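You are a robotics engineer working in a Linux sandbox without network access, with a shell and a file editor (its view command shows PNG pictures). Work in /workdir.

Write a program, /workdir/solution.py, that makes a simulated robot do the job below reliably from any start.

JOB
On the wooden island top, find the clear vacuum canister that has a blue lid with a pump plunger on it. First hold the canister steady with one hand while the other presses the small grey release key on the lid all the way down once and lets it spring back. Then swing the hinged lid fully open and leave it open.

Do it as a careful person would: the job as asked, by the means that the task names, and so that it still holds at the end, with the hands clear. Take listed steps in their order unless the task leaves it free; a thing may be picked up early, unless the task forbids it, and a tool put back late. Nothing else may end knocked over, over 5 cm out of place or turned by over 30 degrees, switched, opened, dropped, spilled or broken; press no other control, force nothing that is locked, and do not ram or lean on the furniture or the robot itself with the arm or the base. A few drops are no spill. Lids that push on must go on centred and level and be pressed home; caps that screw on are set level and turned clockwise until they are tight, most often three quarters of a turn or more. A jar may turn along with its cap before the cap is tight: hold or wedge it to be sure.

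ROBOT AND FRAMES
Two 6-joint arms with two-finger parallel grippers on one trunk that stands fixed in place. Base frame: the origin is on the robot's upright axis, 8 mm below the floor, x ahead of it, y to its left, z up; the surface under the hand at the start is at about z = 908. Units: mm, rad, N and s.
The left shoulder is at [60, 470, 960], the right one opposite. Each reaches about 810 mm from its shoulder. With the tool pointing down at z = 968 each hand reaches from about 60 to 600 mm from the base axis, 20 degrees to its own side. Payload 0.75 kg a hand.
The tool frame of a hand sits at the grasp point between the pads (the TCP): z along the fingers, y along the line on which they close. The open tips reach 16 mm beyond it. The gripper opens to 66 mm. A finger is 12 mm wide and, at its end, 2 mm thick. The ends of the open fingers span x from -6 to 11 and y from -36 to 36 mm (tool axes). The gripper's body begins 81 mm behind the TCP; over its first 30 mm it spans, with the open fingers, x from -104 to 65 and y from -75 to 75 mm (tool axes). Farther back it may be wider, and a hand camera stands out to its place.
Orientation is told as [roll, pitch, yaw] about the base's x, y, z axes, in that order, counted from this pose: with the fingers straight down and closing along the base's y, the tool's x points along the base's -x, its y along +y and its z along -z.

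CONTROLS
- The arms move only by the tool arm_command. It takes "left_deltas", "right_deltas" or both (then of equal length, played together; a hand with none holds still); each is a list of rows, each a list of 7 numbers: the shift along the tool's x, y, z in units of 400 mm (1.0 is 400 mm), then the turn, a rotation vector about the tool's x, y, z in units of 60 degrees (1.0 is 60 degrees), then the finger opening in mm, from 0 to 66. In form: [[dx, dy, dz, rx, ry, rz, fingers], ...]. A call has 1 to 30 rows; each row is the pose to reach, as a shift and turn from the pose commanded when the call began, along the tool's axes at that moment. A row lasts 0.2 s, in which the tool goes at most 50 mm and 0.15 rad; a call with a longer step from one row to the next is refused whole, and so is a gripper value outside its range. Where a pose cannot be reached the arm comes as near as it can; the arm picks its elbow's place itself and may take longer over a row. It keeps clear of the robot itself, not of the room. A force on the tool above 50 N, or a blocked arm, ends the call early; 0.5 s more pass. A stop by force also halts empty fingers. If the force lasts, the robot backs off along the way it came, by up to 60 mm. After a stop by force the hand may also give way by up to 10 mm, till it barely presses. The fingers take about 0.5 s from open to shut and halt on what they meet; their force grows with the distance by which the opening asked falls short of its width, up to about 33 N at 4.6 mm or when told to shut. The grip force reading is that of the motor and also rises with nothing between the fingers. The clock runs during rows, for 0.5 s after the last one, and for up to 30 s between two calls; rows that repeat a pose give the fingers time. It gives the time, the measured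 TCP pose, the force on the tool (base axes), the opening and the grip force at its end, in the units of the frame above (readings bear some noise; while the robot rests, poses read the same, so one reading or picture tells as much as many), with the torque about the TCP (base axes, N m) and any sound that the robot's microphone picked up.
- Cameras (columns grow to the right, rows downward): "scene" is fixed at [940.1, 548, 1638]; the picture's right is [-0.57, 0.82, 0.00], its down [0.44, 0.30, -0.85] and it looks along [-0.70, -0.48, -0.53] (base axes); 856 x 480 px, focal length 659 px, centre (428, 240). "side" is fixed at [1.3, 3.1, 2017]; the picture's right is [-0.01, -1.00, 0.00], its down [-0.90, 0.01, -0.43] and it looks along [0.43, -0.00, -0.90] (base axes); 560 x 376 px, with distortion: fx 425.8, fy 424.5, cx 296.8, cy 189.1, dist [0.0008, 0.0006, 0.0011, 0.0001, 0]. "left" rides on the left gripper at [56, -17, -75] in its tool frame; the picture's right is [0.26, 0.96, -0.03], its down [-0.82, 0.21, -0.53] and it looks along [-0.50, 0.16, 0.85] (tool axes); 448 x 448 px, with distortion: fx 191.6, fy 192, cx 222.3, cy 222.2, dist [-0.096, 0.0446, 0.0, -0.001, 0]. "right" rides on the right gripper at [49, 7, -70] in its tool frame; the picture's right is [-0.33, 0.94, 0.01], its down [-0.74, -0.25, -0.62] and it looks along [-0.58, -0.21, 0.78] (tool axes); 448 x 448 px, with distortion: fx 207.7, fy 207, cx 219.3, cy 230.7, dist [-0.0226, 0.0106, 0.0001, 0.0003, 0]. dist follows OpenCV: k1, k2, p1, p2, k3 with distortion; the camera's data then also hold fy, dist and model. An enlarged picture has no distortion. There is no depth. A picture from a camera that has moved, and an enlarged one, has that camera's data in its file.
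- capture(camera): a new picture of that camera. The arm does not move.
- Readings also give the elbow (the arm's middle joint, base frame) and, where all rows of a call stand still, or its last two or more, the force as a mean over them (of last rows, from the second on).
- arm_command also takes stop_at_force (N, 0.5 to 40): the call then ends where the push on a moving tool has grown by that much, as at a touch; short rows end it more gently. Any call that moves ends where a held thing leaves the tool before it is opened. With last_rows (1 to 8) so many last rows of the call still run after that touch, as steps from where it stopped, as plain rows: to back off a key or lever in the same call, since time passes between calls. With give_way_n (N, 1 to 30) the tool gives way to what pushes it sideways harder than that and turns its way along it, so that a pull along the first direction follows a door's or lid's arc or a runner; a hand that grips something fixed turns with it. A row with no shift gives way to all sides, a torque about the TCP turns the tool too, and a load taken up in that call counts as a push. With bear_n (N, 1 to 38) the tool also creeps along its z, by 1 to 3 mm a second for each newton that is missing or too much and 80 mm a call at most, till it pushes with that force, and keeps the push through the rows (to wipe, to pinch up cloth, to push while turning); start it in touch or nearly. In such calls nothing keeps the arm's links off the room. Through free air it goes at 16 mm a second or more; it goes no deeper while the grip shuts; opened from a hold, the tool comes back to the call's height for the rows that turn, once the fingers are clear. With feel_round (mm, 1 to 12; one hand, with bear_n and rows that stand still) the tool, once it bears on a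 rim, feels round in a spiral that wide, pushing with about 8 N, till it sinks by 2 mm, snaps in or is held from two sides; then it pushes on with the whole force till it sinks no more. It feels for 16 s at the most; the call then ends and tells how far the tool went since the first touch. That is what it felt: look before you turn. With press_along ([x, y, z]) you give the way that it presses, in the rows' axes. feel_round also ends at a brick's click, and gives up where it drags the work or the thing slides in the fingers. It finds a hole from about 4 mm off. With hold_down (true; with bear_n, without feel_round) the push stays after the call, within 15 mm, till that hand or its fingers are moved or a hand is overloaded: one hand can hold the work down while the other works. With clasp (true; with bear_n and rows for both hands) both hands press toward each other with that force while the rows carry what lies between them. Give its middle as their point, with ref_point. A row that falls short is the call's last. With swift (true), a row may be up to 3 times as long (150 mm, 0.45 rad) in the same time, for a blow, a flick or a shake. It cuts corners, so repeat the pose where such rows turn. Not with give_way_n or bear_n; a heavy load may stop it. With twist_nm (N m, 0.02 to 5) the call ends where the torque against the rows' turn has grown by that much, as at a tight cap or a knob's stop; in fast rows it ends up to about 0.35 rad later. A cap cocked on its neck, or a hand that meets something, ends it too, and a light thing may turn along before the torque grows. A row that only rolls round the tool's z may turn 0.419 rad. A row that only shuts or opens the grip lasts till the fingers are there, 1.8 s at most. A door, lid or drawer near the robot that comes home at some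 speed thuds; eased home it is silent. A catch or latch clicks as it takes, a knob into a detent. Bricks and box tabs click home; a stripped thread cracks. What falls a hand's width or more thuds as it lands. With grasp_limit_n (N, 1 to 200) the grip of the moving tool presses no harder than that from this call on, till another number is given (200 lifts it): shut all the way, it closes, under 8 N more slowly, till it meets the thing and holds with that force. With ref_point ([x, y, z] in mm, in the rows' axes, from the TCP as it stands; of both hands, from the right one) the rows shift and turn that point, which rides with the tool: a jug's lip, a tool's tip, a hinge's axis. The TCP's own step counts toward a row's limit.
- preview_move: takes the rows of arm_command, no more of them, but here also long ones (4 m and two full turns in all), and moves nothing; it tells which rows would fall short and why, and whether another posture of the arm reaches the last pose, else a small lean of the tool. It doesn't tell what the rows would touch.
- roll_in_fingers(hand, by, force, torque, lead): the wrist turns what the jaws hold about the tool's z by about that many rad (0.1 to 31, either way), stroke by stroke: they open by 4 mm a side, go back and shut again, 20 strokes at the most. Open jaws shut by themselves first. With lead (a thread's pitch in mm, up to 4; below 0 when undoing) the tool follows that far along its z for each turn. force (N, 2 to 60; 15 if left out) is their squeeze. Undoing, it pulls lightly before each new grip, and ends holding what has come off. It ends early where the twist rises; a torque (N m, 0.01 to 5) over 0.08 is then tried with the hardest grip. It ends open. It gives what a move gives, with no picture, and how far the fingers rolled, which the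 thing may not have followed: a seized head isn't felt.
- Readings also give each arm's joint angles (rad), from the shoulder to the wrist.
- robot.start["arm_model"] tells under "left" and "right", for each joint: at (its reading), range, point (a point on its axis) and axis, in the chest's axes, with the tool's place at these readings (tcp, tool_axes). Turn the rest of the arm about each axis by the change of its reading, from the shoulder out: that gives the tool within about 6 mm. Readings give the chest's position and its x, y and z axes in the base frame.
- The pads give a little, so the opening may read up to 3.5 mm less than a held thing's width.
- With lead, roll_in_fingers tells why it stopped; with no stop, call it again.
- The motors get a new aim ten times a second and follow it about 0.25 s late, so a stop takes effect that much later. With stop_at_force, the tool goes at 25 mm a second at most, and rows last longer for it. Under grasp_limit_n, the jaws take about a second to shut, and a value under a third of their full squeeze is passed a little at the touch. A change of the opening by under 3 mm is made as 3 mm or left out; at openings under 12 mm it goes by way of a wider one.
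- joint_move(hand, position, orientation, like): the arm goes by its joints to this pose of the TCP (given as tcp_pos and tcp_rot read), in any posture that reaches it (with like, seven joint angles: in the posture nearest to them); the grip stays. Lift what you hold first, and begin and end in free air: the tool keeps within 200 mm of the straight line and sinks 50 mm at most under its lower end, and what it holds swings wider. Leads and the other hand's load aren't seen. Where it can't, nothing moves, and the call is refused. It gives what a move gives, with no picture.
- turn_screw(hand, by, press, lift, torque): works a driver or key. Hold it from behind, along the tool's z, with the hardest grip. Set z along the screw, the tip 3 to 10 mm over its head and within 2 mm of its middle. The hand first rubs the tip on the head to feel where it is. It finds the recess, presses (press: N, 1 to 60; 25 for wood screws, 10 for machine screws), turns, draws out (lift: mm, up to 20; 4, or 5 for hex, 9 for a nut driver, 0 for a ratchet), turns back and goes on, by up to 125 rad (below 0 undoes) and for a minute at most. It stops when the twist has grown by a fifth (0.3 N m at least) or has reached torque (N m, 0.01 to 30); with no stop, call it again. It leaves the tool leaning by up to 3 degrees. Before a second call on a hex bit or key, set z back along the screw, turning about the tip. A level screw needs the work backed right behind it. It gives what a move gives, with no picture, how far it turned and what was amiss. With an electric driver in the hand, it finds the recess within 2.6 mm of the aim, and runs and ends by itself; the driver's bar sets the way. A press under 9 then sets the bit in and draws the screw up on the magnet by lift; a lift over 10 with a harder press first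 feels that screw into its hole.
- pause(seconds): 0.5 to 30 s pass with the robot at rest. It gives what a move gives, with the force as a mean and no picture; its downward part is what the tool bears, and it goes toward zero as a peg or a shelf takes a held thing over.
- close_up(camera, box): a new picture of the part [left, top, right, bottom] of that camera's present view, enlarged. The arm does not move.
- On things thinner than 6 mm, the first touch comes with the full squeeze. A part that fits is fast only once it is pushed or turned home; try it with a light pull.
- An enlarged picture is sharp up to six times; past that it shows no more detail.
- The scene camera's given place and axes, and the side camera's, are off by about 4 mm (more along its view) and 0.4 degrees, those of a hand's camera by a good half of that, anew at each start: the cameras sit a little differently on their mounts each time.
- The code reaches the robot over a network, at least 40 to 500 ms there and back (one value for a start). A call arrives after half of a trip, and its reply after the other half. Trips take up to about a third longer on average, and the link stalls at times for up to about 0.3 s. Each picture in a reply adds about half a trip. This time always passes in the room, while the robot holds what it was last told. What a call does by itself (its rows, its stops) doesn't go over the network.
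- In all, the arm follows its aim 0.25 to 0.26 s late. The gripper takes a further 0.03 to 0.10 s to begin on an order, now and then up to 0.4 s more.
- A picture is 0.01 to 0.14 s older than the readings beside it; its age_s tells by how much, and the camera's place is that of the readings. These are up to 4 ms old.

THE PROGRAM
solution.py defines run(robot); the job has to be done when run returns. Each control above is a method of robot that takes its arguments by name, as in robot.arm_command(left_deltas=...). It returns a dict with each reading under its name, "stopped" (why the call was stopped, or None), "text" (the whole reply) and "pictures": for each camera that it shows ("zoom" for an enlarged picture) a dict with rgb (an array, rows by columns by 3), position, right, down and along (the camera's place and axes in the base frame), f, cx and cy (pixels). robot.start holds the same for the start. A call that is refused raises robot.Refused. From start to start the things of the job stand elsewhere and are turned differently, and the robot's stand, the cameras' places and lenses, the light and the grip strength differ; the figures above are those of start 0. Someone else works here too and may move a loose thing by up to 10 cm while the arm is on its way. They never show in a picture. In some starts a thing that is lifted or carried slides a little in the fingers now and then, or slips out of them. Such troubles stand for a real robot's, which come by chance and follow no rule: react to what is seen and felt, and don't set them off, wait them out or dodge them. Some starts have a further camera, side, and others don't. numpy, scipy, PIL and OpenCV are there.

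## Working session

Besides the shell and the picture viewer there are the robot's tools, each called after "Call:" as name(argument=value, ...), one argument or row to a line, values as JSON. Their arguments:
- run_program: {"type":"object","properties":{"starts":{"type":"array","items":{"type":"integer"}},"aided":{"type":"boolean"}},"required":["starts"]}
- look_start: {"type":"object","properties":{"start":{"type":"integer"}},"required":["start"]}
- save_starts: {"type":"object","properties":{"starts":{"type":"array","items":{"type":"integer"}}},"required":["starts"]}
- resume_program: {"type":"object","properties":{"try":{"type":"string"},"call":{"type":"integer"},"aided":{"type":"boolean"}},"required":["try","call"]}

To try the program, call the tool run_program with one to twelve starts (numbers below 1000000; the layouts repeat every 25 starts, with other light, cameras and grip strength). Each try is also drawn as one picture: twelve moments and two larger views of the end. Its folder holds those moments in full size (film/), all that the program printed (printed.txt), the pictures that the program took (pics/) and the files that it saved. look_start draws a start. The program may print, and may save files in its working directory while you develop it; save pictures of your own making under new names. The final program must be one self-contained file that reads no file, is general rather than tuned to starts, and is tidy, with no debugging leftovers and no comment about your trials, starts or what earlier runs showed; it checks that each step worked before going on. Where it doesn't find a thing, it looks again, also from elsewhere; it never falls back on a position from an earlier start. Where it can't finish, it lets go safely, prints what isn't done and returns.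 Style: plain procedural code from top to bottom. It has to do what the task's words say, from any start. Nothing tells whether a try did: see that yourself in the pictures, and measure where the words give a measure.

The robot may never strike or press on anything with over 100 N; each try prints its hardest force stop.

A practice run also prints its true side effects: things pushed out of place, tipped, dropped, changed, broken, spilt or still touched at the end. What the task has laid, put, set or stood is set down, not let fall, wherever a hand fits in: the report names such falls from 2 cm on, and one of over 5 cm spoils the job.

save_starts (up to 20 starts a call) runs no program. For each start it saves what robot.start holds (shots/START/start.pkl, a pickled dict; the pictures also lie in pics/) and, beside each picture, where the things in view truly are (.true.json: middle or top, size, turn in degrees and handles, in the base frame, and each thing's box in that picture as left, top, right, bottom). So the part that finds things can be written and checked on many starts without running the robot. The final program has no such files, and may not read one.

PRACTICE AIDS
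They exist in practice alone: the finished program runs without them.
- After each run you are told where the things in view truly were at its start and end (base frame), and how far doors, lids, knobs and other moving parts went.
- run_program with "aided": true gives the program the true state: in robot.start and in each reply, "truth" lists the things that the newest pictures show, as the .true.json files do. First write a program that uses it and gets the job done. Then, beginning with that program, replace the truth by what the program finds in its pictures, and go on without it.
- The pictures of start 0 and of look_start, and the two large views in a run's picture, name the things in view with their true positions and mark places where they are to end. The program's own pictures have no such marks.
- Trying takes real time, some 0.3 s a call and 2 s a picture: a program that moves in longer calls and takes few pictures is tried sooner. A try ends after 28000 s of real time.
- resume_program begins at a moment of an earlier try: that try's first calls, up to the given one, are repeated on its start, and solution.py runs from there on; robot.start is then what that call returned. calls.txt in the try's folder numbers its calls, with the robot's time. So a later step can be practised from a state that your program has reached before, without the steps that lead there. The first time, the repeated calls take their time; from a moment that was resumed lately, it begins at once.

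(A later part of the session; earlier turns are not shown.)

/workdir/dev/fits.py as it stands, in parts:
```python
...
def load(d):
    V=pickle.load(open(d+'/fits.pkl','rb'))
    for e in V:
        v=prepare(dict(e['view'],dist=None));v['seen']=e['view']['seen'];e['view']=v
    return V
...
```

```bash
cd /workdir && cat dev/tplan.py; ls runs/017_start8 runs/017_start8/film; tail -40 runs/017_start8/trace.txt | cut -c1-220; cat runs/017_start8/calls.txt | tail -5; cat shots/8/pics/*scene*.true.json | head -120
```

```text
import json,pickle,time,types,sys
from multiprocessing import Pool
exec(open('dev/main.py').read())
np.set_printoptions(suppress=True,linewidth=200)
I=lambda a:','.join(str(int(round(x))) for x in a)
def one(i):
    s=pickle.load(open(f'shots/{i}/start.pkl','rb'))
    c=[t for t in json.load(open(f'shots/{i}/pics/000_side.true.json'))['things'] if t['name']=='vacuum canister'][0]
    rig=set_up(types.SimpleNamespace(start=s));C=shift(*(np.array(c['centre'])-[0,0,40]))@turn('z',c['yaw'])
    t=time.time();cost,ho,H,pr,P=plan_pair(rig,C,list(hold_poses()),list(fingertip_on(KEY_TOP)));c2,pi,N,li,T=plan_pair(rig,C,list(pin_poses()),list(lip_poses()));cl,l2,way=plan_lift(rig,C,2.6)
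    d=lambda h,T:(lambda q:I([np.hypot(*q[1:3]),q[4],-np.degrees(np.arcsin(T[2,2])),np.degrees(np.arctan2(T[0,2],T[1,2]))]))(posture(rig,h,C@T))
    return f"{i} {I([*C[:2,3],c['yaw']])} H {cost:.1f}{ho[0]} | pin {c2:.1f}{pi[0]} x{N[0,3]:.0f} {d(pi,N)} lip x{T[0,3]:.0f} {d(li,T)} | L {cl:.1f}{l2[0]} {time.time()-t:.0f}s"
if __name__=='__main__':
    for l in Pool(4).map(one,range(25)): print(l)
runs/017_start8:
calls.txt
film
film.png
fits.pkl
pics
printed.txt
solution.py
trace.txt

runs/017_start8/film:
00_0s.png
01_0s.png
02_8s.png
03_13s.png
04_23s.png
05_28s.png
06_34s.png
07_40s.png
08_46s.png
09_52s.png
10_58s.png
11_58s.png
35.0 l move_b 2 [ 36.4 -70.   49.3] [ -3.2 -73.4  52.7] F [-15  15   1] op 39.9 0.1 key -0.0 lid -0.0 [474.0, -53.0, 933.0] 171.0 0 
   push [13. 12.]
36.2 l move_b 2 [ 34.1 -70.1  48.6] [ -5.5 -73.6  52.2] F [-14  16   0] op 39.9 0.1 key -0.0 lid -0.0 [474.0, -53.0, 933.0] 171.0 0 
   push [12. 14.]
37.4 l move_b 2 [ 31.6 -69.4  48.7] [ -7.9 -73.1  52.3] F [-14  18   0] op 39.9 0.0 key -0.0 lid -0.0 [474.0, -54.0, 933.0] 171.0 0 
   push [13. 15.]
38.6 r move_b 2 [31.4 68.2 68.8] F [-13 -16   1] op 0.0 17.5 key -0.0 lid -0.0 [474.0, -54.0, 933.0] 171.0 0 
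   push [17. 16.]
39.8 l move_b 2 [ 29.5 -69.3  47. ] [-10.  -73.   50.8] F [-15  22   0] op 39.9 0.0 key -0.0 lid -0.0 [474.0, -54.0, 933.0] 171.0 0 
   push [18. 19.]
41.0 r move_b 2 [27.  67.4 66.7] F [-14 -22   1] op 0.0 17.6 key -0.0 lid -0.0 [474.0, -53.0, 933.0] 171.0 0 
   push [24. 19.]
42.2 l move_b 2 [ 27.5 -69.5  45.5] [-12.1 -73.4  49.4] F [-12  24   0] op 39.9 0.1 key -0.0 lid -0.0 [474.0, -53.0, 933.0] 171.0 0 
   push [21. 22.]
43.4 l move_b 2 [ 24.  -69.3  44.9] [-15.5 -73.2  49. ] F [-14  28   1] op 39.9 0.1 key -0.0 lid -0.0 [474.0, -53.0, 933.0] 171.0 0 
   push [22. 25.]
44.6 r move_b 2 [22.3 66.9 66.2] F [-14 -27   2] op 0.0 17.6 key -0.0 lid -0.0 [474.0, -53.0, 933.0] 171.0 0 
   push [29. 26.]
45.8 l move_b 2 [ 21.  -69.1  44.1] [-18.2 -73.3  48.4] F [-13  31   1] op 39.7 0.1 key -0.0 lid -0.0 [474.0, -53.0, 933.0] 171.0 0 
   push [27. 28.]
47.0 r move_b 2 [19.6 66.8 64.4] F [-16 -30   0] op 0.0 18.2 key -0.0 lid -0.0 [474.0, -53.0, 933.0] 172.0 0 
   push [32. 28.]
48.2 l  2 [ 18.  -70.   29.7] [-20.9 -74.4  36.3] F [23  4 -1] op 39.7 0.0 key -0.0 lid -0.0 [475.0, -52.0, 933.0] 172.0 0 
   B [18.8 66.2 65.3] [array([ 9., 29.,  1.]), array([-22.,  -8.,  -1.])] [-0.39 -0.16 -0.68]
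49.4 l  2 [ 18.9 -70.3  31.1] [-19.4 -74.6  40.9] F [24  4 -2] op 39.7 0.1 key -0.0 lid -0.0 [475.0, -52.0, 933.0] 172.0 0 
   B [18.7 66.1 65.4] [array([ 9., 28.,  3.]), array([-23.,  -8.,  -2.])] [-0.39 -0.16 -0.64]
50.6 l  2 [ 18.9 -70.3  36. ] [-18.2 -75.   49.2] F [24  5 -2] op 39.7 0.0 key -0.0 lid -0.0 [475.0, -52.0, 933.0] 172.0 0 
   B [18.7 66.1 65.4] [array([ 8., 30.,  2.]), array([-22.,  -9.,  -2.])] [-0.32 -0.19 -0.6 ]
51.8 l  2 [ 19.  -70.3  39.9] [-16.9 -75.   56.3] F [22  5 -3] op 39.7 0.0 key -0.0 lid -0.0 [475.0, -52.0, 933.0] 172.0 0 
   B [18.7 66.1 65.4] [array([ 8., 29.,  2.]), array([-21.,  -8.,  -3.])] [-0.34 -0.15 -0.61]
53.0 l  2 [ 20.5 -70.5  42.9] [-13.6 -75.4  62.2] F [21  7 -3] op 39.5 0.0 key -0.0 lid 0.0 [475.0, -52.0, 933.0] 172.0 0 
   B [18.7 66.1 65.4] [array([ 9., 30.,  1.]), array([-20., -10.,  -3.])] [-0.31 -0.14 -0.61]
54.2 l  2 [ 20.3 -71.   40.2] [-12.3 -76.1  62. ] F [22  3 -8] op 39.5 0.1 key -0.0 lid 0.0 [474.0, -52.0, 933.0] 171.0 0 
   B [18.8 65.9 65.6] [array([ 8., 28.,  2.]), array([-22.,  -7.,  -8.])] [-0.23 -0.23 -0.6 ]
55.4 l  2 [ 20.9 -71.3  37.2] [ -9.6 -76.2  61.2] F [ 24   3 -11] op 39.1 0.0 key -0.0 lid 0.1 [472.0, -51.0, 933.0] 171.0 0 
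   B [19.2 65.6 65.5] [array([ 8., 28.,  2.]), array([-23.,  -7., -11.])] [-0.27 -0.17 -0.67]
56.6 l  2 [ 22.8 -71.4  34.3] [ -5.5 -76.2  60.1] F [ 25   3 -15] op 38.6 0.0 key -0.0 lid 0.1 [469.0, -50.0, 933.0] 171.0 0 
   B [19.5 65.2 65.5] [array([ 9., 27.,  2.]), array([-24.,  -7., -15.])] [-0.14 -0.11 -0.59]
57.9 l  2 [ 23.9 -71.3  30.5] [ -2.4 -76.1  58.4] F [ 26  -2 -19] op 38.6 0.1 key -0.0 lid 0.1 [466.0, -49.0, 933.0] 170.0 0 
   B [20.7 64.4 65.8] [array([ 8., 26.,  2.]), array([-26.,  -2., -19.])] [-0.49 -0.12  0.  ]
42 54.2 s arm_command
43 55.4 s arm_command
44 56.6 s arm_command
45 57.9 s arm_command
46 58.2 s close_up
{"time_s": 0.0, "things": [{"name": "vacuum canister", "centre": [474.0, -54.0, 933.0], "size": [150.0, 130.0, 80.0], "yaw": 171.0, "tilt": 0, "foot_top_z": [893.0, 973.0], "box": [327, 400, 415, 438]}, {"name": "vacuum release key", "centre": [431.0, -6.0, 988.0], "handles": [[431.0, -6.0, 990.0]], "moves": "slides", "axis": [0.0, 0.0, -1.0], "now": -0.0, "shut_open": [0.0, 3.0], "box": [405, 329, 420, 343]}, {"name": "vacuum canister lid", "centre": [475.0, -48.0, 981.0], "handles": [[486.0, 20.0, 979.0]], "moves": "turns", "axis": [0.99, -0.16, 0.0], "pivot": [463.0, -120.0, 979.0], "now": -0.0, "shut_open": [0.0, 100.0], "box": [320, 312, 441, 419]}, {"name": "green shaker lid", "centre": [694.0, -409.0, 1084.0], "size": [88.0, 88.0, 52.0], "yaw": -87.0, "tilt": 0, "foot_top_z": [1058.0, 1110.0], "box": [18, 426, 101, 480]}, {"name": "green shaker bottle", "centre": [694.0, -409.0, 975.0], "size": [84.0, 80.0, 165.0], "yaw": -87.0, "tilt": 0, "foot_top_z": [893.0, 1058.0], "box": [93, 449, 118, 480]}]}
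```

```bash
cd /workdir && grep -c heard runs/01[56]*/trace.txt; grep -h "stopped\|heard" runs/016*/trace.txt | cut -c1-230; echo; tail -42 runs/016_start13/trace.txt | cut -c1-170; python3 - <<'E'
import json
print([(i,int([t for t in json.load(open(f'shots/{i}/pics/000_side.true.json'))['things'] if t['name']=='vacuum canister'][0]['yaw'])) for i in range(40)])
E
```

```text
runs/015_start0/trace.txt:0
runs/015_start13/trace.txt:0
runs/015_start5/trace.txt:0
runs/015_start8/trace.txt:0
runs/016_start0/trace.txt:0
runs/016_start1/trace.txt:0
runs/016_start13/trace.txt:0
runs/016_start4/trace.txt:1
runs/016_start6/trace.txt:0
runs/016_start7/trace.txt:1
runs/016_start8/trace.txt:0
runs/016_start9/trace.txt:1
80.2 l move_b<settle<unlatc 3 [ -2.8 -59.9  76.4] [ -0.2 -44.4 139.5] F [-4  3 -1] op 65.1 0.0 key -0.0 lid 2.5 [476.0, 56.0, 948.0] -157.0 0 {'stopped': 'stopped in row 3 (left hand): the force on the tool passed its limit at 50 
94.0 r move_b<rise<unlatc 2 [-46.8 -69.9  87.3] [-40.8 -37.6 144.6] F [3 1 5] op 66.0 0.0 key -0.0 lid 6.6 [449.0, -5.0, 934.0] 10.0 0 {'stopped': 'stopped in row 2 (right hand): the arm was blocked (hand on something outside); th
result 0 94.0 r move_b<rise<unlatc 2 [-46.8 -69.9  87.3] [-40.8 -37.6 144.6] F [3 1 5] op 66.0 0.0 key -0.0 lid 6.6 [449.0, -5.0, 934.0] 10.0 0 {'stopped': 'stopped in row 2 (right hand): the arm was blocked (hand on something out
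76.4 l move_b<settle<unlatc 5 [ -3.2 -66.7  65.7] [  0.5 -41.4 126.6] F [2 4 6] op 66.0 0.1 key -0.0 lid -0.0 [502.0, 35.0, 940.0] -175.0 0 {'heard': 'click'}
77.1 l move_b<settle<unlatc 4 [ 39.  -71.6  77.7] [ 40.7 -44.5 137.9] F [-5  3  0] op 66.0 0.1 key -0.0 lid 1.4 [471.0, -108.0, 935.0] 153.0 0 {'stopped': 'stopped in row 3 (left hand): the force on the tool passed its limit at 50
89.9 r move_b<rise<clear_ 6 [ 42.8  42.9 101.7] F [  0  -1 -10] op 0.0 21.6 key -0.0 lid -0.0 [471.0, -108.0, 935.0] 153.0 0 {'heard': 'click', 'stops so far': '1, the hardest at 50 N'}
160.0 l move_b<settle<unlatc 4 [ 41.9 -61.4  79.8] [ 48.3 -43.8 141.7] F [-1  0  1] op 64.7 0.0 key -0.0 lid 2.5 [478.0, -61.0, 933.0] 168.0 0 {'stopped': 'stopped in row 4 (left hand): the force on the tool passed its limit at 50
68.0 r move_b<settle<unlatc 6 [  2.1 -65.5  75. ] [  0.4 -41.4 136.4] F [0 1 6] op 66.0 0.0 key -0.0 lid -0.0 [436.0, -33.0, 939.0] -28.0 0 {'heard': 'click'}

54.5 r move_b<settle<come_n 2 [-47.1 -97.9  67.3] [-46.  -69.8 127.1] F [-13  -7  -1] op 66.0 0.0 key -0.0 lid -0.0 [449.0, -8.0, 934.0] 11.0 0 
55.9 r follow<settle<reach_ 2 [-45.9 -75.6  60.7] [-45.6 -47.7 120.5] F [-12  -8   1] op 66.0 0.0 key -0.0 lid -0.0 [449.0, -8.0, 934.0] 11.0 0 
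57.0 r follow<settle<unlatc 1 [-41.1 -71.5  62.3] [-41.3 -43.5 122.1] F [-12 -12  -1] op 66.0 0.0 key -0.0 lid -0.0 [449.0, -8.0, 934.0] 11.0 0 
58.3 r move_b<settle<unlatc 2 [-40.1 -71.3  61.5] [-40.3 -42.8 121.1] F [ -3 -10  -1] op 66.0 0.2 key -0.0 lid -0.0 [449.0, -8.0, 934.0] 11.0 0 
59.8 r move_b<settle<unlatc 2 [-39.1 -71.5  60.2] [-39.2 -42.7 119.7] F [11 -5  1] op 66.0 0.1 key -0.0 lid -0.0 [449.0, -8.0, 934.0] 11.0 0 
61.1 r move_b<settle<unlatc 2 [-42.3 -71.   54.3] [-41.7 -41.8 113.5] F [17 -3 -2] op 66.0 0.4 key -0.0 lid -0.0 [449.0, -8.0, 934.0] 11.0 0 
62.7 r move_b<settle<unlatc 3 [-44.  -71.1  62.2] [-43.2 -42.1 121.5] F [17 -6 -3] op 66.0 1.2 key -0.0 lid -0.0 [449.0, -8.0, 934.0] 11.0 0 
64.0 r move_b<settle<unlatc 1 [-47.4 -66.5  62.1] [-46.7 -37.3 121.3] F [15 -5 -4] op 66.0 0.3 key -0.0 lid -0.0 [448.0, -5.0, 934.0] 10.0 0 
65.2 r move_b<settle<unlatc 1 [-48.  -66.5  61.9] [-47.  -37.2 121. ] F [ 5 -5 -6] op 66.0 0.3 key -0.0 lid -0.0 [448.0, -5.0, 934.0] 10.0 0 
66.4 r move_b<settle<unlatc 1 [-48.7 -66.1  62.4] [-47.7 -37.  121.6] F [ -4 -10  -8] op 66.0 0.1 key -0.0 lid -0.0 [448.0, -5.0, 934.0] 10.0 0 
67.7 r move_b<settle<unlatc 2 [-47.1 -66.5  65.7] [-46.3 -37.6 125.1] F [-6 -9 -6] op 66.0 0.0 key -0.0 lid -0.0 [448.0, -5.0, 934.0] 10.0 0 
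69.0 r move_b<settle<unlatc 2 [-46.4 -66.5  67.9] [-46.1 -37.8 127.3] F [ -8 -10  -3] op 66.0 0.1 key -0.0 lid -0.0 [448.0, -5.0, 934.0] 10.0 0 
70.3 r move_b<settle<unlatc 2 [-45.3 -66.7  69.6] [-45.7 -38.4 129.2] F [-8 -7  0] op 66.0 0.0 key -0.0 lid -0.0 [448.0, -5.0, 934.0] 10.0 0 
stroke 0
71.6 r move_b<rise<unlatc 2 [-45.2 -66.6  70. ] [-45.2 -38.3 129.7] F [-11  -8  -2] op 66.0 0.0 key -0.0 lid -0.0 [448.0, -5.0, 934.0] 10.0 0 
72.9 r move_b<rise<unlatc 2 [-45.1 -66.9  71. ] [-44.6 -38.4 130.5] F [-8 -7 -6] op 66.0 0.0 key -0.0 lid -0.0 [448.0, -5.0, 934.0] 10.0 0 
74.2 r move_b<rise<unlatc 2 [-45.4 -66.9  71. ] [-44.4 -38.1 130.4] F [-5 -4 -8] op 66.0 0.0 key -0.0 lid -0.0 [448.0, -5.0, 934.0] 10.0 0 
75.5 r move_b<rise<unlatc 2 [-45.7 -67.   71. ] [-44.2 -38.  130.3] F [ -2  -3 -11] op 66.0 0.4 key -0.0 lid -0.0 [448.0, -5.0, 934.0] 10.0 0 
76.8 r move_b<rise<unlatc 2 [-46.  -67.1  71. ] [-44.1 -37.8 130.1] F [ -4  -2 -15] op 66.0 0.1 key -0.0 lid 0.0 [448.0, -5.0, 934.0] 10.0 0 
78.2 r move_b<rise<unlatc 2 [-46.7 -67.2  70.8] [-44.3 -37.4 129.7] F [ -4  -2 -18] op 66.0 0.7 key -0.0 lid 0.0 [448.0, -5.0, 934.0] 9.0 0 
79.5 r move_b<rise<unlatc 2 [-47.3 -67.4  70.9] [-44.9 -37.2 129.5] F [ -4  -1 -21] op 66.0 0.4 key -0.0 lid 0.1 [448.0, -6.0, 934.0] 9.0 0 
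80.8 r move_b<rise<unlatc 2 [-48.2 -67.5  71. ] [-45.4 -36.9 129.4] F [  0   2 -23] op 66.0 0.4 key -0.0 lid 0.1 [448.0, -6.0, 934.0] 9.0 0 
82.1 r move_b<rise<unlatc 2 [-48.5 -67.1  71.8] [-45.4 -36.3 130.1] F [  1   4 -25] op 66.0 0.5 key -0.0 lid 0.1 [447.0, -6.0, 934.0] 9.0 0 
83.4 r move_b<rise<unlatc 2 [-48.4 -65.6  74.2] [-45.  -34.6 132.4] F [  1   3 -28] op 66.0 0.3 key -0.0 lid 0.1 [447.0, -5.0, 936.0] 9.0 1 
84.7 r move_b<rise<unlatc 2 [-49.4 -65.4  75.5] [-45.7 -34.3 133.6] F [  3   7 -30] op 66.0 0.1 key -0.0 lid 0.1 [447.0, -5.0, 936.0] 9.0 2 
86.0 r move_b<rise<unlatc 2 [-49.7 -65.1  76.2] [-45.6 -33.7 134.2] F [  6   8 -31] op 66.0 0.4 key -0.0 lid 0.2 [447.0, -5.0, 936.0] 9.0 2 
87.2 r move_b<rise<unlatc 2 [-50.1 -65.   77.3] [-45.7 -33.5 135.1] F [  7  10 -34] op 66.0 0.4 key -0.0 lid 0.2 [447.0, -5.0, 937.0] 8.0 3 
88.7 r move_b<rise<unlatc 2 [-50.2 -64.5  78.6] [-45.4 -32.8 136.3] F [  9  12 -34] op 66.0 0.1 key -0.0 lid 0.2 [447.0, -5.0, 937.0] 8.0 3 
90.0 r move_b<rise<unlatc 2 [-50.9 -64.1  80.1] [-45.8 -32.2 137.7] F [ 11  14 -36] op 66.0 0.1 key -0.0 lid 0.1 [447.0, -4.0, 938.0] 8.0 4 
91.3 r move_b<rise<unlatc 2 [-51.  -64.3  80.7] [-45.4 -32.2 138.2] F [ 14  14 -38] op 66.1 0.0 key -0.0 lid 0.2 [447.0, -4.0, 938.0] 8.0 4 
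92.6 r move_b<rise<unlatc 2 [-46.8 -69.9  83.2] [-40.2 -37.8 140.4] F [ 19   7 -33] op 66.0 0.2 key -0.0 lid 5.3 [448.0, -5.0, 934.0] 10.0 0 
94.0 r move_b<rise<unlatc 2 [-46.8 -69.9  87.3] [-40.8 -37.6 144.6] F [3 1 5] op 66.0 0.0 key -0.0 lid 6.6 [449.0, -5.0, 934.0] 10.0 0 {'stopped': 'stopped in row 2 (righ
result 0 94.0 r move_b<rise<unlatc 2 [-46.8 -69.9  87.3] [-40.8 -37.6 144.6] F [3 1 5] op 66.0 0.0 key -0.0 lid 6.6 [449.0, -5.0, 934.0] 10.0 0 {'stopped': 'stopped in ro
95.4 r follow<settle<unlatc 2 [-44.5 -67.2  69.4] [-44.5 -39.4 129.3] F [4 2 5] op 66.0 0.0 key -0.0 lid 2.6 [449.0, -4.0, 934.0] 10.0 0 {'stops so far': 1}
96.8 r move_b<settle<unlatc 2 [-46.1 -67.6  61.7] [-46.1 -39.8 121.6] F [3 0 5] op 66.0 0.0 key -0.0 lid 2.6 [449.0, -4.0, 934.0] 10.0 0 {'stops so far': 1}
98.8 r follow<clear_ 6 [ -63.5 -124.   112.5] [-61.1 -96.  172.2] F [ 0  0 -8] op 66.0 0.2 key -0.0 lid 2.6 [449.0, -4.0, 934.0] 10.0 0 {'stops so far': 1}
103.3 r follow<swing_<clear_ 18 [-237.9 -454.7  243.8] [-226.5 -389.6  244.4] F [  1   1 -10] op 66.0 0.0 key -0.0 lid 2.6 [449.0, -4.0, 934.0] 10.0 0 {'stops so far': 1}
105.5 l move_b<rise<clear_ 6 [-45.9  41.7 102.1] F [ 0  2 -9] op 0.0 24.4 key -0.0 lid 2.6 [449.0, -4.0, 934.0] 10.0 0 {'stops so far': 1}
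107.7 l move_b<rise<clear_ 6 [-45.7  41.9 122.4] F [ 1  0 -9] op 0.0 24.7 key -0.0 lid 2.6 [449.0, -4.0, 934.0] 10.0 0 {'stops so far': 1}
109.9 l follow<clear_ 6 [-79.4  80.8 209.3] F [ 1  0 -9] op 0.0 25.1 key -0.0 lid 2.6 [449.0, -4.0, 934.0] 10.0 0 {'stops so far': 1}
114.4 l follow<swing_<clear_ 18 [-48.  501.4 247.1] F [ 1 -1 -8] op 0.0 24.1 key -0.0 lid 2.6 [449.0, -4.0, 934.0] 10.0 0 {'stops so far': 1}
## measure_lid [(array([440.8,  -7. , 907.7]), 9.8), 2.5] [0.77, 0.96]
[(0, -157), (1, -169), (2, -121), (3, -117), (4, -174), (5, -32), (6, -159), (7, 154), (8, 171), (9, -29), (10, -161), (11, -55), (12, 25), (13, 11), (14, 46), (15, -25), (16, 158), (17, -5), (18, 13), (19, -138), (20, -50), (21, 21), (22, -139), (23, -159), (24, 179), (25, -157), (26, -169), (27, -121), (28, -117), (29, -174), (30, -32), (31, -159), (32, 154), (33, 171), (34, -29), (35, -161), (36, -55), (37, 25), (38, 11), (39, 46)]
```

```bash
cd /workdir && sed -n 366,376p dev/main.py; cat dev/e8.py; for s in 0 5 8 13; do echo == $s; grep -B1 -A1 "^[0-9.]* [lr]  [0-9]" runs/015_start$s/trace.txt | cut -c1-150 | head -24; done; echo; grep -B2 -h "^result" runs/016_start[68]/trace.txt | grep -v "^result" | cut -c1-160
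```

```text
def crowding(tool, angle=0):
    """The cost of the hand's nearness to the table and the canister, for a tool pose in the canister's frame."""
    body = apply(tool, HAND_BODY)
    by_lid = apply(inv(swung(angle)), body)
    return over(min(body[:, 2].min() - 8,
                    box_distance(body, (-75, WALL_Y, 0), (75, 65, LID_BOTTOM)).min(),
                    box_distance(by_lid, (-75, LIP_Y, LID_BOTTOM), (75, 65, LID_TOP)).min(),
                    box_distance(by_lid, (-17, -17, LID_TOP), (17, 17, 210)).min()), 30, 12)


def run(robot):
    rig = set_up(robot)
    canister = spot(rig, rig['fixed'])
    _, hand, way = plan_lift(rig, canister)
    rig['opening'][hand] = LIFT_OPENING
    first = lift_pose(way, 0)
    come_near(rig, hand, canister, first, shift(0, -30, -5) @ first)
    settle(rig, hand, canister @ shift(0, -8, -14) @ first)
    for rows in ((25, 49), (49,), (70, 50), (100, 45), (140, 30)):
        settle(rig, hand, canister @ shift(0, 0, -36) @ first, 1.5)
        for _ in range(10):
            if sink(rig, hand, -4) < -2: break
        before = reading(rig, hand)
        _log('stroke', rows)
        send(rig, hand, [inv(before) @ shift(0, 0, z) @ before for z in rows], swift=rows[0] > 50)
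        lid = [t for t in rig['now']['truth'] if t['name'] == 'vacuum canister lid'][0]['now']
        if lid > 1: break
    settle(rig, hand, canister @ shift(0, 0, -10) @ first, 1.5)
    sink(rig, hand, 1)
== 0
stroke (25, 49)
22.9 l  2 [ 45.9 -71.4  84.8] [ 45.4 -43.  138.3] F [  0  -1 -16] op 60.6 1.6 key -0.0 lid 0.1 [471.0, 56.0, 951.0] -157.0 3 
24.1 l follow<settle 3 [ 46.4 -63.4  72.1] [ 46.8 -41.5 128. ] F [ 1 -2  6] op 60.1 0.1 key -0.0 lid -0.0 [475.0, 51.0, 948.0] -156.0 0 
--
stroke (49,)
32.2 l  1 [ 43.2 -73.5  88.4] [ 44.2 -49.4 143.5] F [-2  2 -8] op 60.1 0.0 key -0.0 lid -0.0 [475.0, 51.0, 948.0] -156.0 0 
33.6 l follow<settle 4 [ 44.4 -65.9  60.2] [ 44.1 -42.8 115.7] F [ 3 -2  6] op 60.1 0.0 key -0.0 lid -0.0 [477.0, 48.0, 948.0] -154.0 0 
--
stroke (70, 50)
41.4 l  2 [ 44.8 -71.7  96.9] [ 44.4 -47.  151.6] F [ 2 -4 -2] op 60.1 0.0 key -0.0 lid -0.0 [477.0, 48.0, 948.0] -154.0 0 
42.9 l follow<settle 4 [ 45.6 -68.1  52.5] [ 45.4 -44.1 107.6] F [ 3 -3  6] op 60.1 0.1 key -0.0 lid -0.0 [477.0, 48.0, 948.0] -154.0 0 
--
stroke (100, 45)
51.3 l  2 [ 45.8 -71.4 109.7] [ 45.6 -47.7 164.9] F [ 1 -2  5] op 60.1 0.0 key -0.0 lid -0.0 [477.0, 48.0, 948.0] -154.0 0 
52.9 l follow<settle 5 [ 44.4 -69.3  38.6] [ 44.7 -43.8  93. ] F [ 2 -2  6] op 60.1 0.1 key -0.0 lid -0.0 [477.0, 48.0, 948.0] -154.0 0 
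--
stroke (140, 30)
59.9 l  2 [ 44.6 -71.9  95.8] [ 44.5 -46.6 150.4] F [ 3 -2  5] op 60.1 0.1 key -0.0 lid -0.0 [476.0, 48.0, 948.0] -155.0 0 
61.1 l follow<settle 3 [ 45.8 -69.2  63.4] [ 46.6 -43.5 117.7] F [ 1 -3  6] op 60.1 0.0 key -0.0 lid -0.0 [476.0, 48.0, 948.0] -155.0 0 
== 5
stroke (25, 49)
27.6 l  2 [-47.7 -65.   80.2] [-45.8 -40.4 135.8] F [ -1   0 -14] op 60.8 2.3 key -0.0 lid 0.1 [504.0, 38.0, 935.0] -34.0 1 
28.8 l follow<settle 3 [-41.7 -70.6  77.2] [-44.4 -43.  130.5] F [-3 10  3] op 60.1 0.0 key -0.0 lid -0.0 [505.0, 35.0, 933.0] -33.0 0 
--
stroke (49,)
40.9 l  1 [-48.2 -68.7  80.7] [-48.6 -42.9 135.5] F [ -1   1 -14] op 60.6 2.0 key -0.0 lid 0.1 [504.0, 35.0, 935.0] -33.0 1 
42.0 l follow<settle 3 [-43.1 -74.4  75.2] [-45.5 -47.2 128.8] F [-7 18  1] op 60.1 0.1 key -0.0 lid -0.0 [505.0, 34.0, 933.0] -32.0 0 
--
stroke (70, 50)
56.4 l  2 [-49.7 -64.9  97.7] [-50.9 -38.8 151.8] F [-6  8 -5] op 60.1 0.3 key -0.0 lid 7.9 [505.0, 38.0, 933.0] -34.0 0 
57.5 l follow<settle 3 [-43.3 -69.5  82.5] [-44.5 -43.3 136.6] F [-5 19  1] op 60.1 0.1 key -0.0 lid 2.8 [505.0, 38.0, 933.0] -34.0 0 
== 8
stroke (25, 49)
29.4 l  2 [ 45.4 -67.4  82.1] [ 42.8 -49.5 140.2] F [  4  -1 -15] op 60.9 2.2 key -0.0 lid 0.1 [473.0, -52.0, 934.0] 171.0 1 
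30.8 l follow<settle 3 [ 40.8 -66.2  77.4] [ 43.9 -52.  136.1] F [ 2 -2  3] op 60.5 0.8 key -0.0 lid 0.0 [478.0, -57.0, 933.0] 169.0 0 
--
stroke (49,)
43.0 l  1 [ 48.7 -67.1  78.1] [ 48.9 -51.9 136.8] F [  1   1 -13] op 60.7 1.1 key -0.0 lid 0.0 [478.0, -57.0, 933.0] 169.0 0 
44.4 l follow<settle 3 [ 44.  -67.2  71.5] [ 46.4 -53.2 129.6] F [-11   8   3] op 59.8 0.1 key -0.0 lid -0.0 [479.0, -57.0, 933.0] 168.0 0 
--
stroke (70, 50)
56.4 l  2 [ 47.8 -68.8  87.3] [ 48.6 -53.  146.1] F [ 7 -4 -7] op 60.9 2.5 key -0.0 lid 0.0 [478.0, -55.0, 937.0] 168.0 4 
58.0 l follow<settle 4 [ 40.1 -66.1  69.1] [ 42.8 -52.4 127.6] F [ 2 -3  5] op 60.1 0.1 key -0.0 lid -0.0 [483.0, -60.0, 933.0] 167.0 0 
--
stroke (100, 45)
68.8 l  2 [ 48.2 -68.1 101.1] [ 50.3 -53.5 160.2] F [1 1 3] op 60.9 2.2 key -0.0 lid 0.0 [481.0, -55.0, 943.0] 164.0 10 
70.6 l follow<settle 5 [ 42.4 -66.3  48.6] [ 42.8 -51.3 106.8] F [ 1 -1  4] op 60.1 0.0 key -0.0 lid -0.0 [485.0, -61.0, 933.0] 166.0 0 
--
stroke (140, 30)
80.2 l  2 [ 51.  -69.8  98.2] [ 51.7 -54.8 156.4] F [ 2 -2  4] op 60.1 0.1 key -0.0 lid 7.8 [484.0, -61.0, 933.0] 166.0 0 
81.7 l follow<settle 3 [ 44.1 -68.1  60.8] [ 43.1 -52.7 118.9] F [-6  5  3] op 60.1 0.1 key -0.0 lid 2.6 [484.0, -61.0, 933.0] 166.0 0 
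== 13
stroke (25, 49)
26.2 r  2 [-50.1 -66.6  77.4] [-47.4 -39.6 131.5] F [  0   1 -16] op 60.5 2.0 key -0.0 lid 0.1 [448.0, -6.0, 937.0] 10.0 3 
27.8 r follow<settle 3 [-41.7 -64.7  71.4] [-45.1 -40.4 126.3] F [0 0 6] op 60.2 0.8 key -0.0 lid -0.0 [452.0, -1.0, 934.0] 10.0 0 
--
stroke (49,)
39.7 r  1 [-49.4 -68.7  76.9] [-49.3 -43.  131.9] F [  0   1 -15] op 60.7 2.4 key -0.0 lid 0.1 [451.0, -4.0, 936.0] 11.0 2 
41.2 r follow<settle 3 [-39.5 -66.7  72. ] [-42.6 -42.4 126.9] F [0 0 5] op 60.2 0.1 key -0.0 lid 0.0 [456.0, 1.0, 934.0] 12.0 0 
--
stroke (70, 50)
54.5 r  2 [-47.6 -66.5  96.5] [-49.1 -41.6 151.3] F [ 4  2 -4] op 60.2 0.5 key -0.0 lid 10.0 [456.0, 1.0, 934.0] 12.0 0 
56.0 r follow<settle 3 [-43.  -66.4  81.3] [-45.1 -42.  136.2] F [2 2 5] op 60.2 0.1 key -0.0 lid 3.9 [456.0, 1.0, 934.0] 12.0 0 

57.5 l move_b<rise<unlatc 2 [  3.6 -63.1  83.2] [  1.8 -31.1 140.8] F [  4  -5 -25] op 65.9 0.2 key -0.0 lid 0.1 [468.0, 79.0, 934.0] -159.0 3 
58.4 l move_b<rise<unlatc 2 [  5.6 -62.3  87.5] [  3.7 -30.2 145. ] F [  4  -6 -25] op 65.9 0.4 key -0.0 lid 0.1 [467.0, 80.0, 936.0] -159.0 5 
--
69.0 l move_b<rise<unlatc 2 [  4.7 -64.3  39.1] [  5.5 -39.2 100. ] F [-1  2 -9] op 65.9 0.1 key -0.0 lid -0.0 [474.0, 78.0, 931.0] -163.0 0 
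70.0 l unlatc 2 [  8.4 -65.   80.8] [  8.8 -38.5 141.2] F [  7  -4 -12] op 65.9 0.1 key -0.0 lid 0.1 [473.0, 80.0, 933.0] -163.0 1 
--
80.2 l move_b<rise<unlatc 2 [  3.4 -65.9  43.9] [  4.  -39.7 104.3] F [  0   0 -11] op 65.9 0.1 key -0.0 lid -0.0 [477.0, 78.0, 931.0] -166.0 0 
81.1 l unlatc 2 [  2.6 -64.6  99.4] [  5.2 -39.5 160.3] F [ 4 -1  3] op 65.9 0.1 key -0.0 lid 8.9 [478.0, 79.0, 931.0] -166.0 0 
--
72.0 l move_b<rise<unlatc 2 [ 45.  -69.1  82.7] [ 40.7 -37.1 140.2] F [  4  -6 -26] op 65.9 0.0 key -0.0 lid 0.1 [473.0, -54.0, 934.0] 171.0 1 
73.2 l move_b<rise<unlatc 2 [ 44.3 -69.7  85.3] [ 39.8 -37.5 142.7] F [  6  -4 -26] op 65.9 0.2 key -0.0 lid 0.0 [473.0, -54.0, 935.0] 171.0 2 
--
89.6 l move_b<rise<unlatc 2 [ 45.9 -65.9  40.5] [ 48.6 -41.  101.4] F [ 2  5 -8] op 65.9 0.2 key -0.0 lid -0.0 [476.0, -58.0, 933.0] 168.0 0 
90.8 l unlatc 2 [ 47.1 -66.4  78.9] [ 48.8 -40.  139.3] F [  9  -6 -12] op 65.9 0.2 key -0.0 lid 0.0 [475.0, -57.0, 933.0] 169.0 1 
--
105.8 l move_b<rise<unlatc 2 [ 48.3 -65.7  41. ] [ 49.4 -39.3 101.4] F [ 2  3 -8] op 65.9 0.1 key -0.0 lid -0.0 [476.0, -58.0, 933.0] 169.0 0 
107.0 l unlatc 2 [ 47.  -63.5  83.5] [ 48.7 -36.3 143.6] F [ 6  0 -5] op 65.9 0.0 key -0.0 lid 0.0 [475.0, -59.0, 935.0] 169.0 2 
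--
123.7 l move_b<rise<unlatc 2 [ 43.9 -67.5  41.1] [ 43.2 -40.6 101.3] F [ 2 -2 -8] op 65.9 0.1 key -0.0 lid -0.0 [476.0, -57.0, 933.0] 169.0 0 
124.8 l unlatc 2 [ 44.6 -71.8  78.1] [ 44.3 -44.  137.9] F [ 9 -4 -5] op 65.9 0.4 key -0.0 lid 0.0 [475.0, -53.0, 933.0] 170.0 0 
--
147.2 l move_b<rise<unlatc 2 [ 50.6 -63.1  42.5] [ 50.5 -36.  102.6] F [-1  0 -8] op 65.9 0.0 key -0.0 lid -0.0 [473.0, -58.0, 933.0] 171.0 0 
148.5 l unlatc 2 [ 48.5 -60.6  84.2] [ 49.1 -34.  144.5] F [ 7 -1 -1] op 65.9 0.0 key -0.0 lid 3.2 [473.0, -57.0, 933.0] 171.0 0 
```

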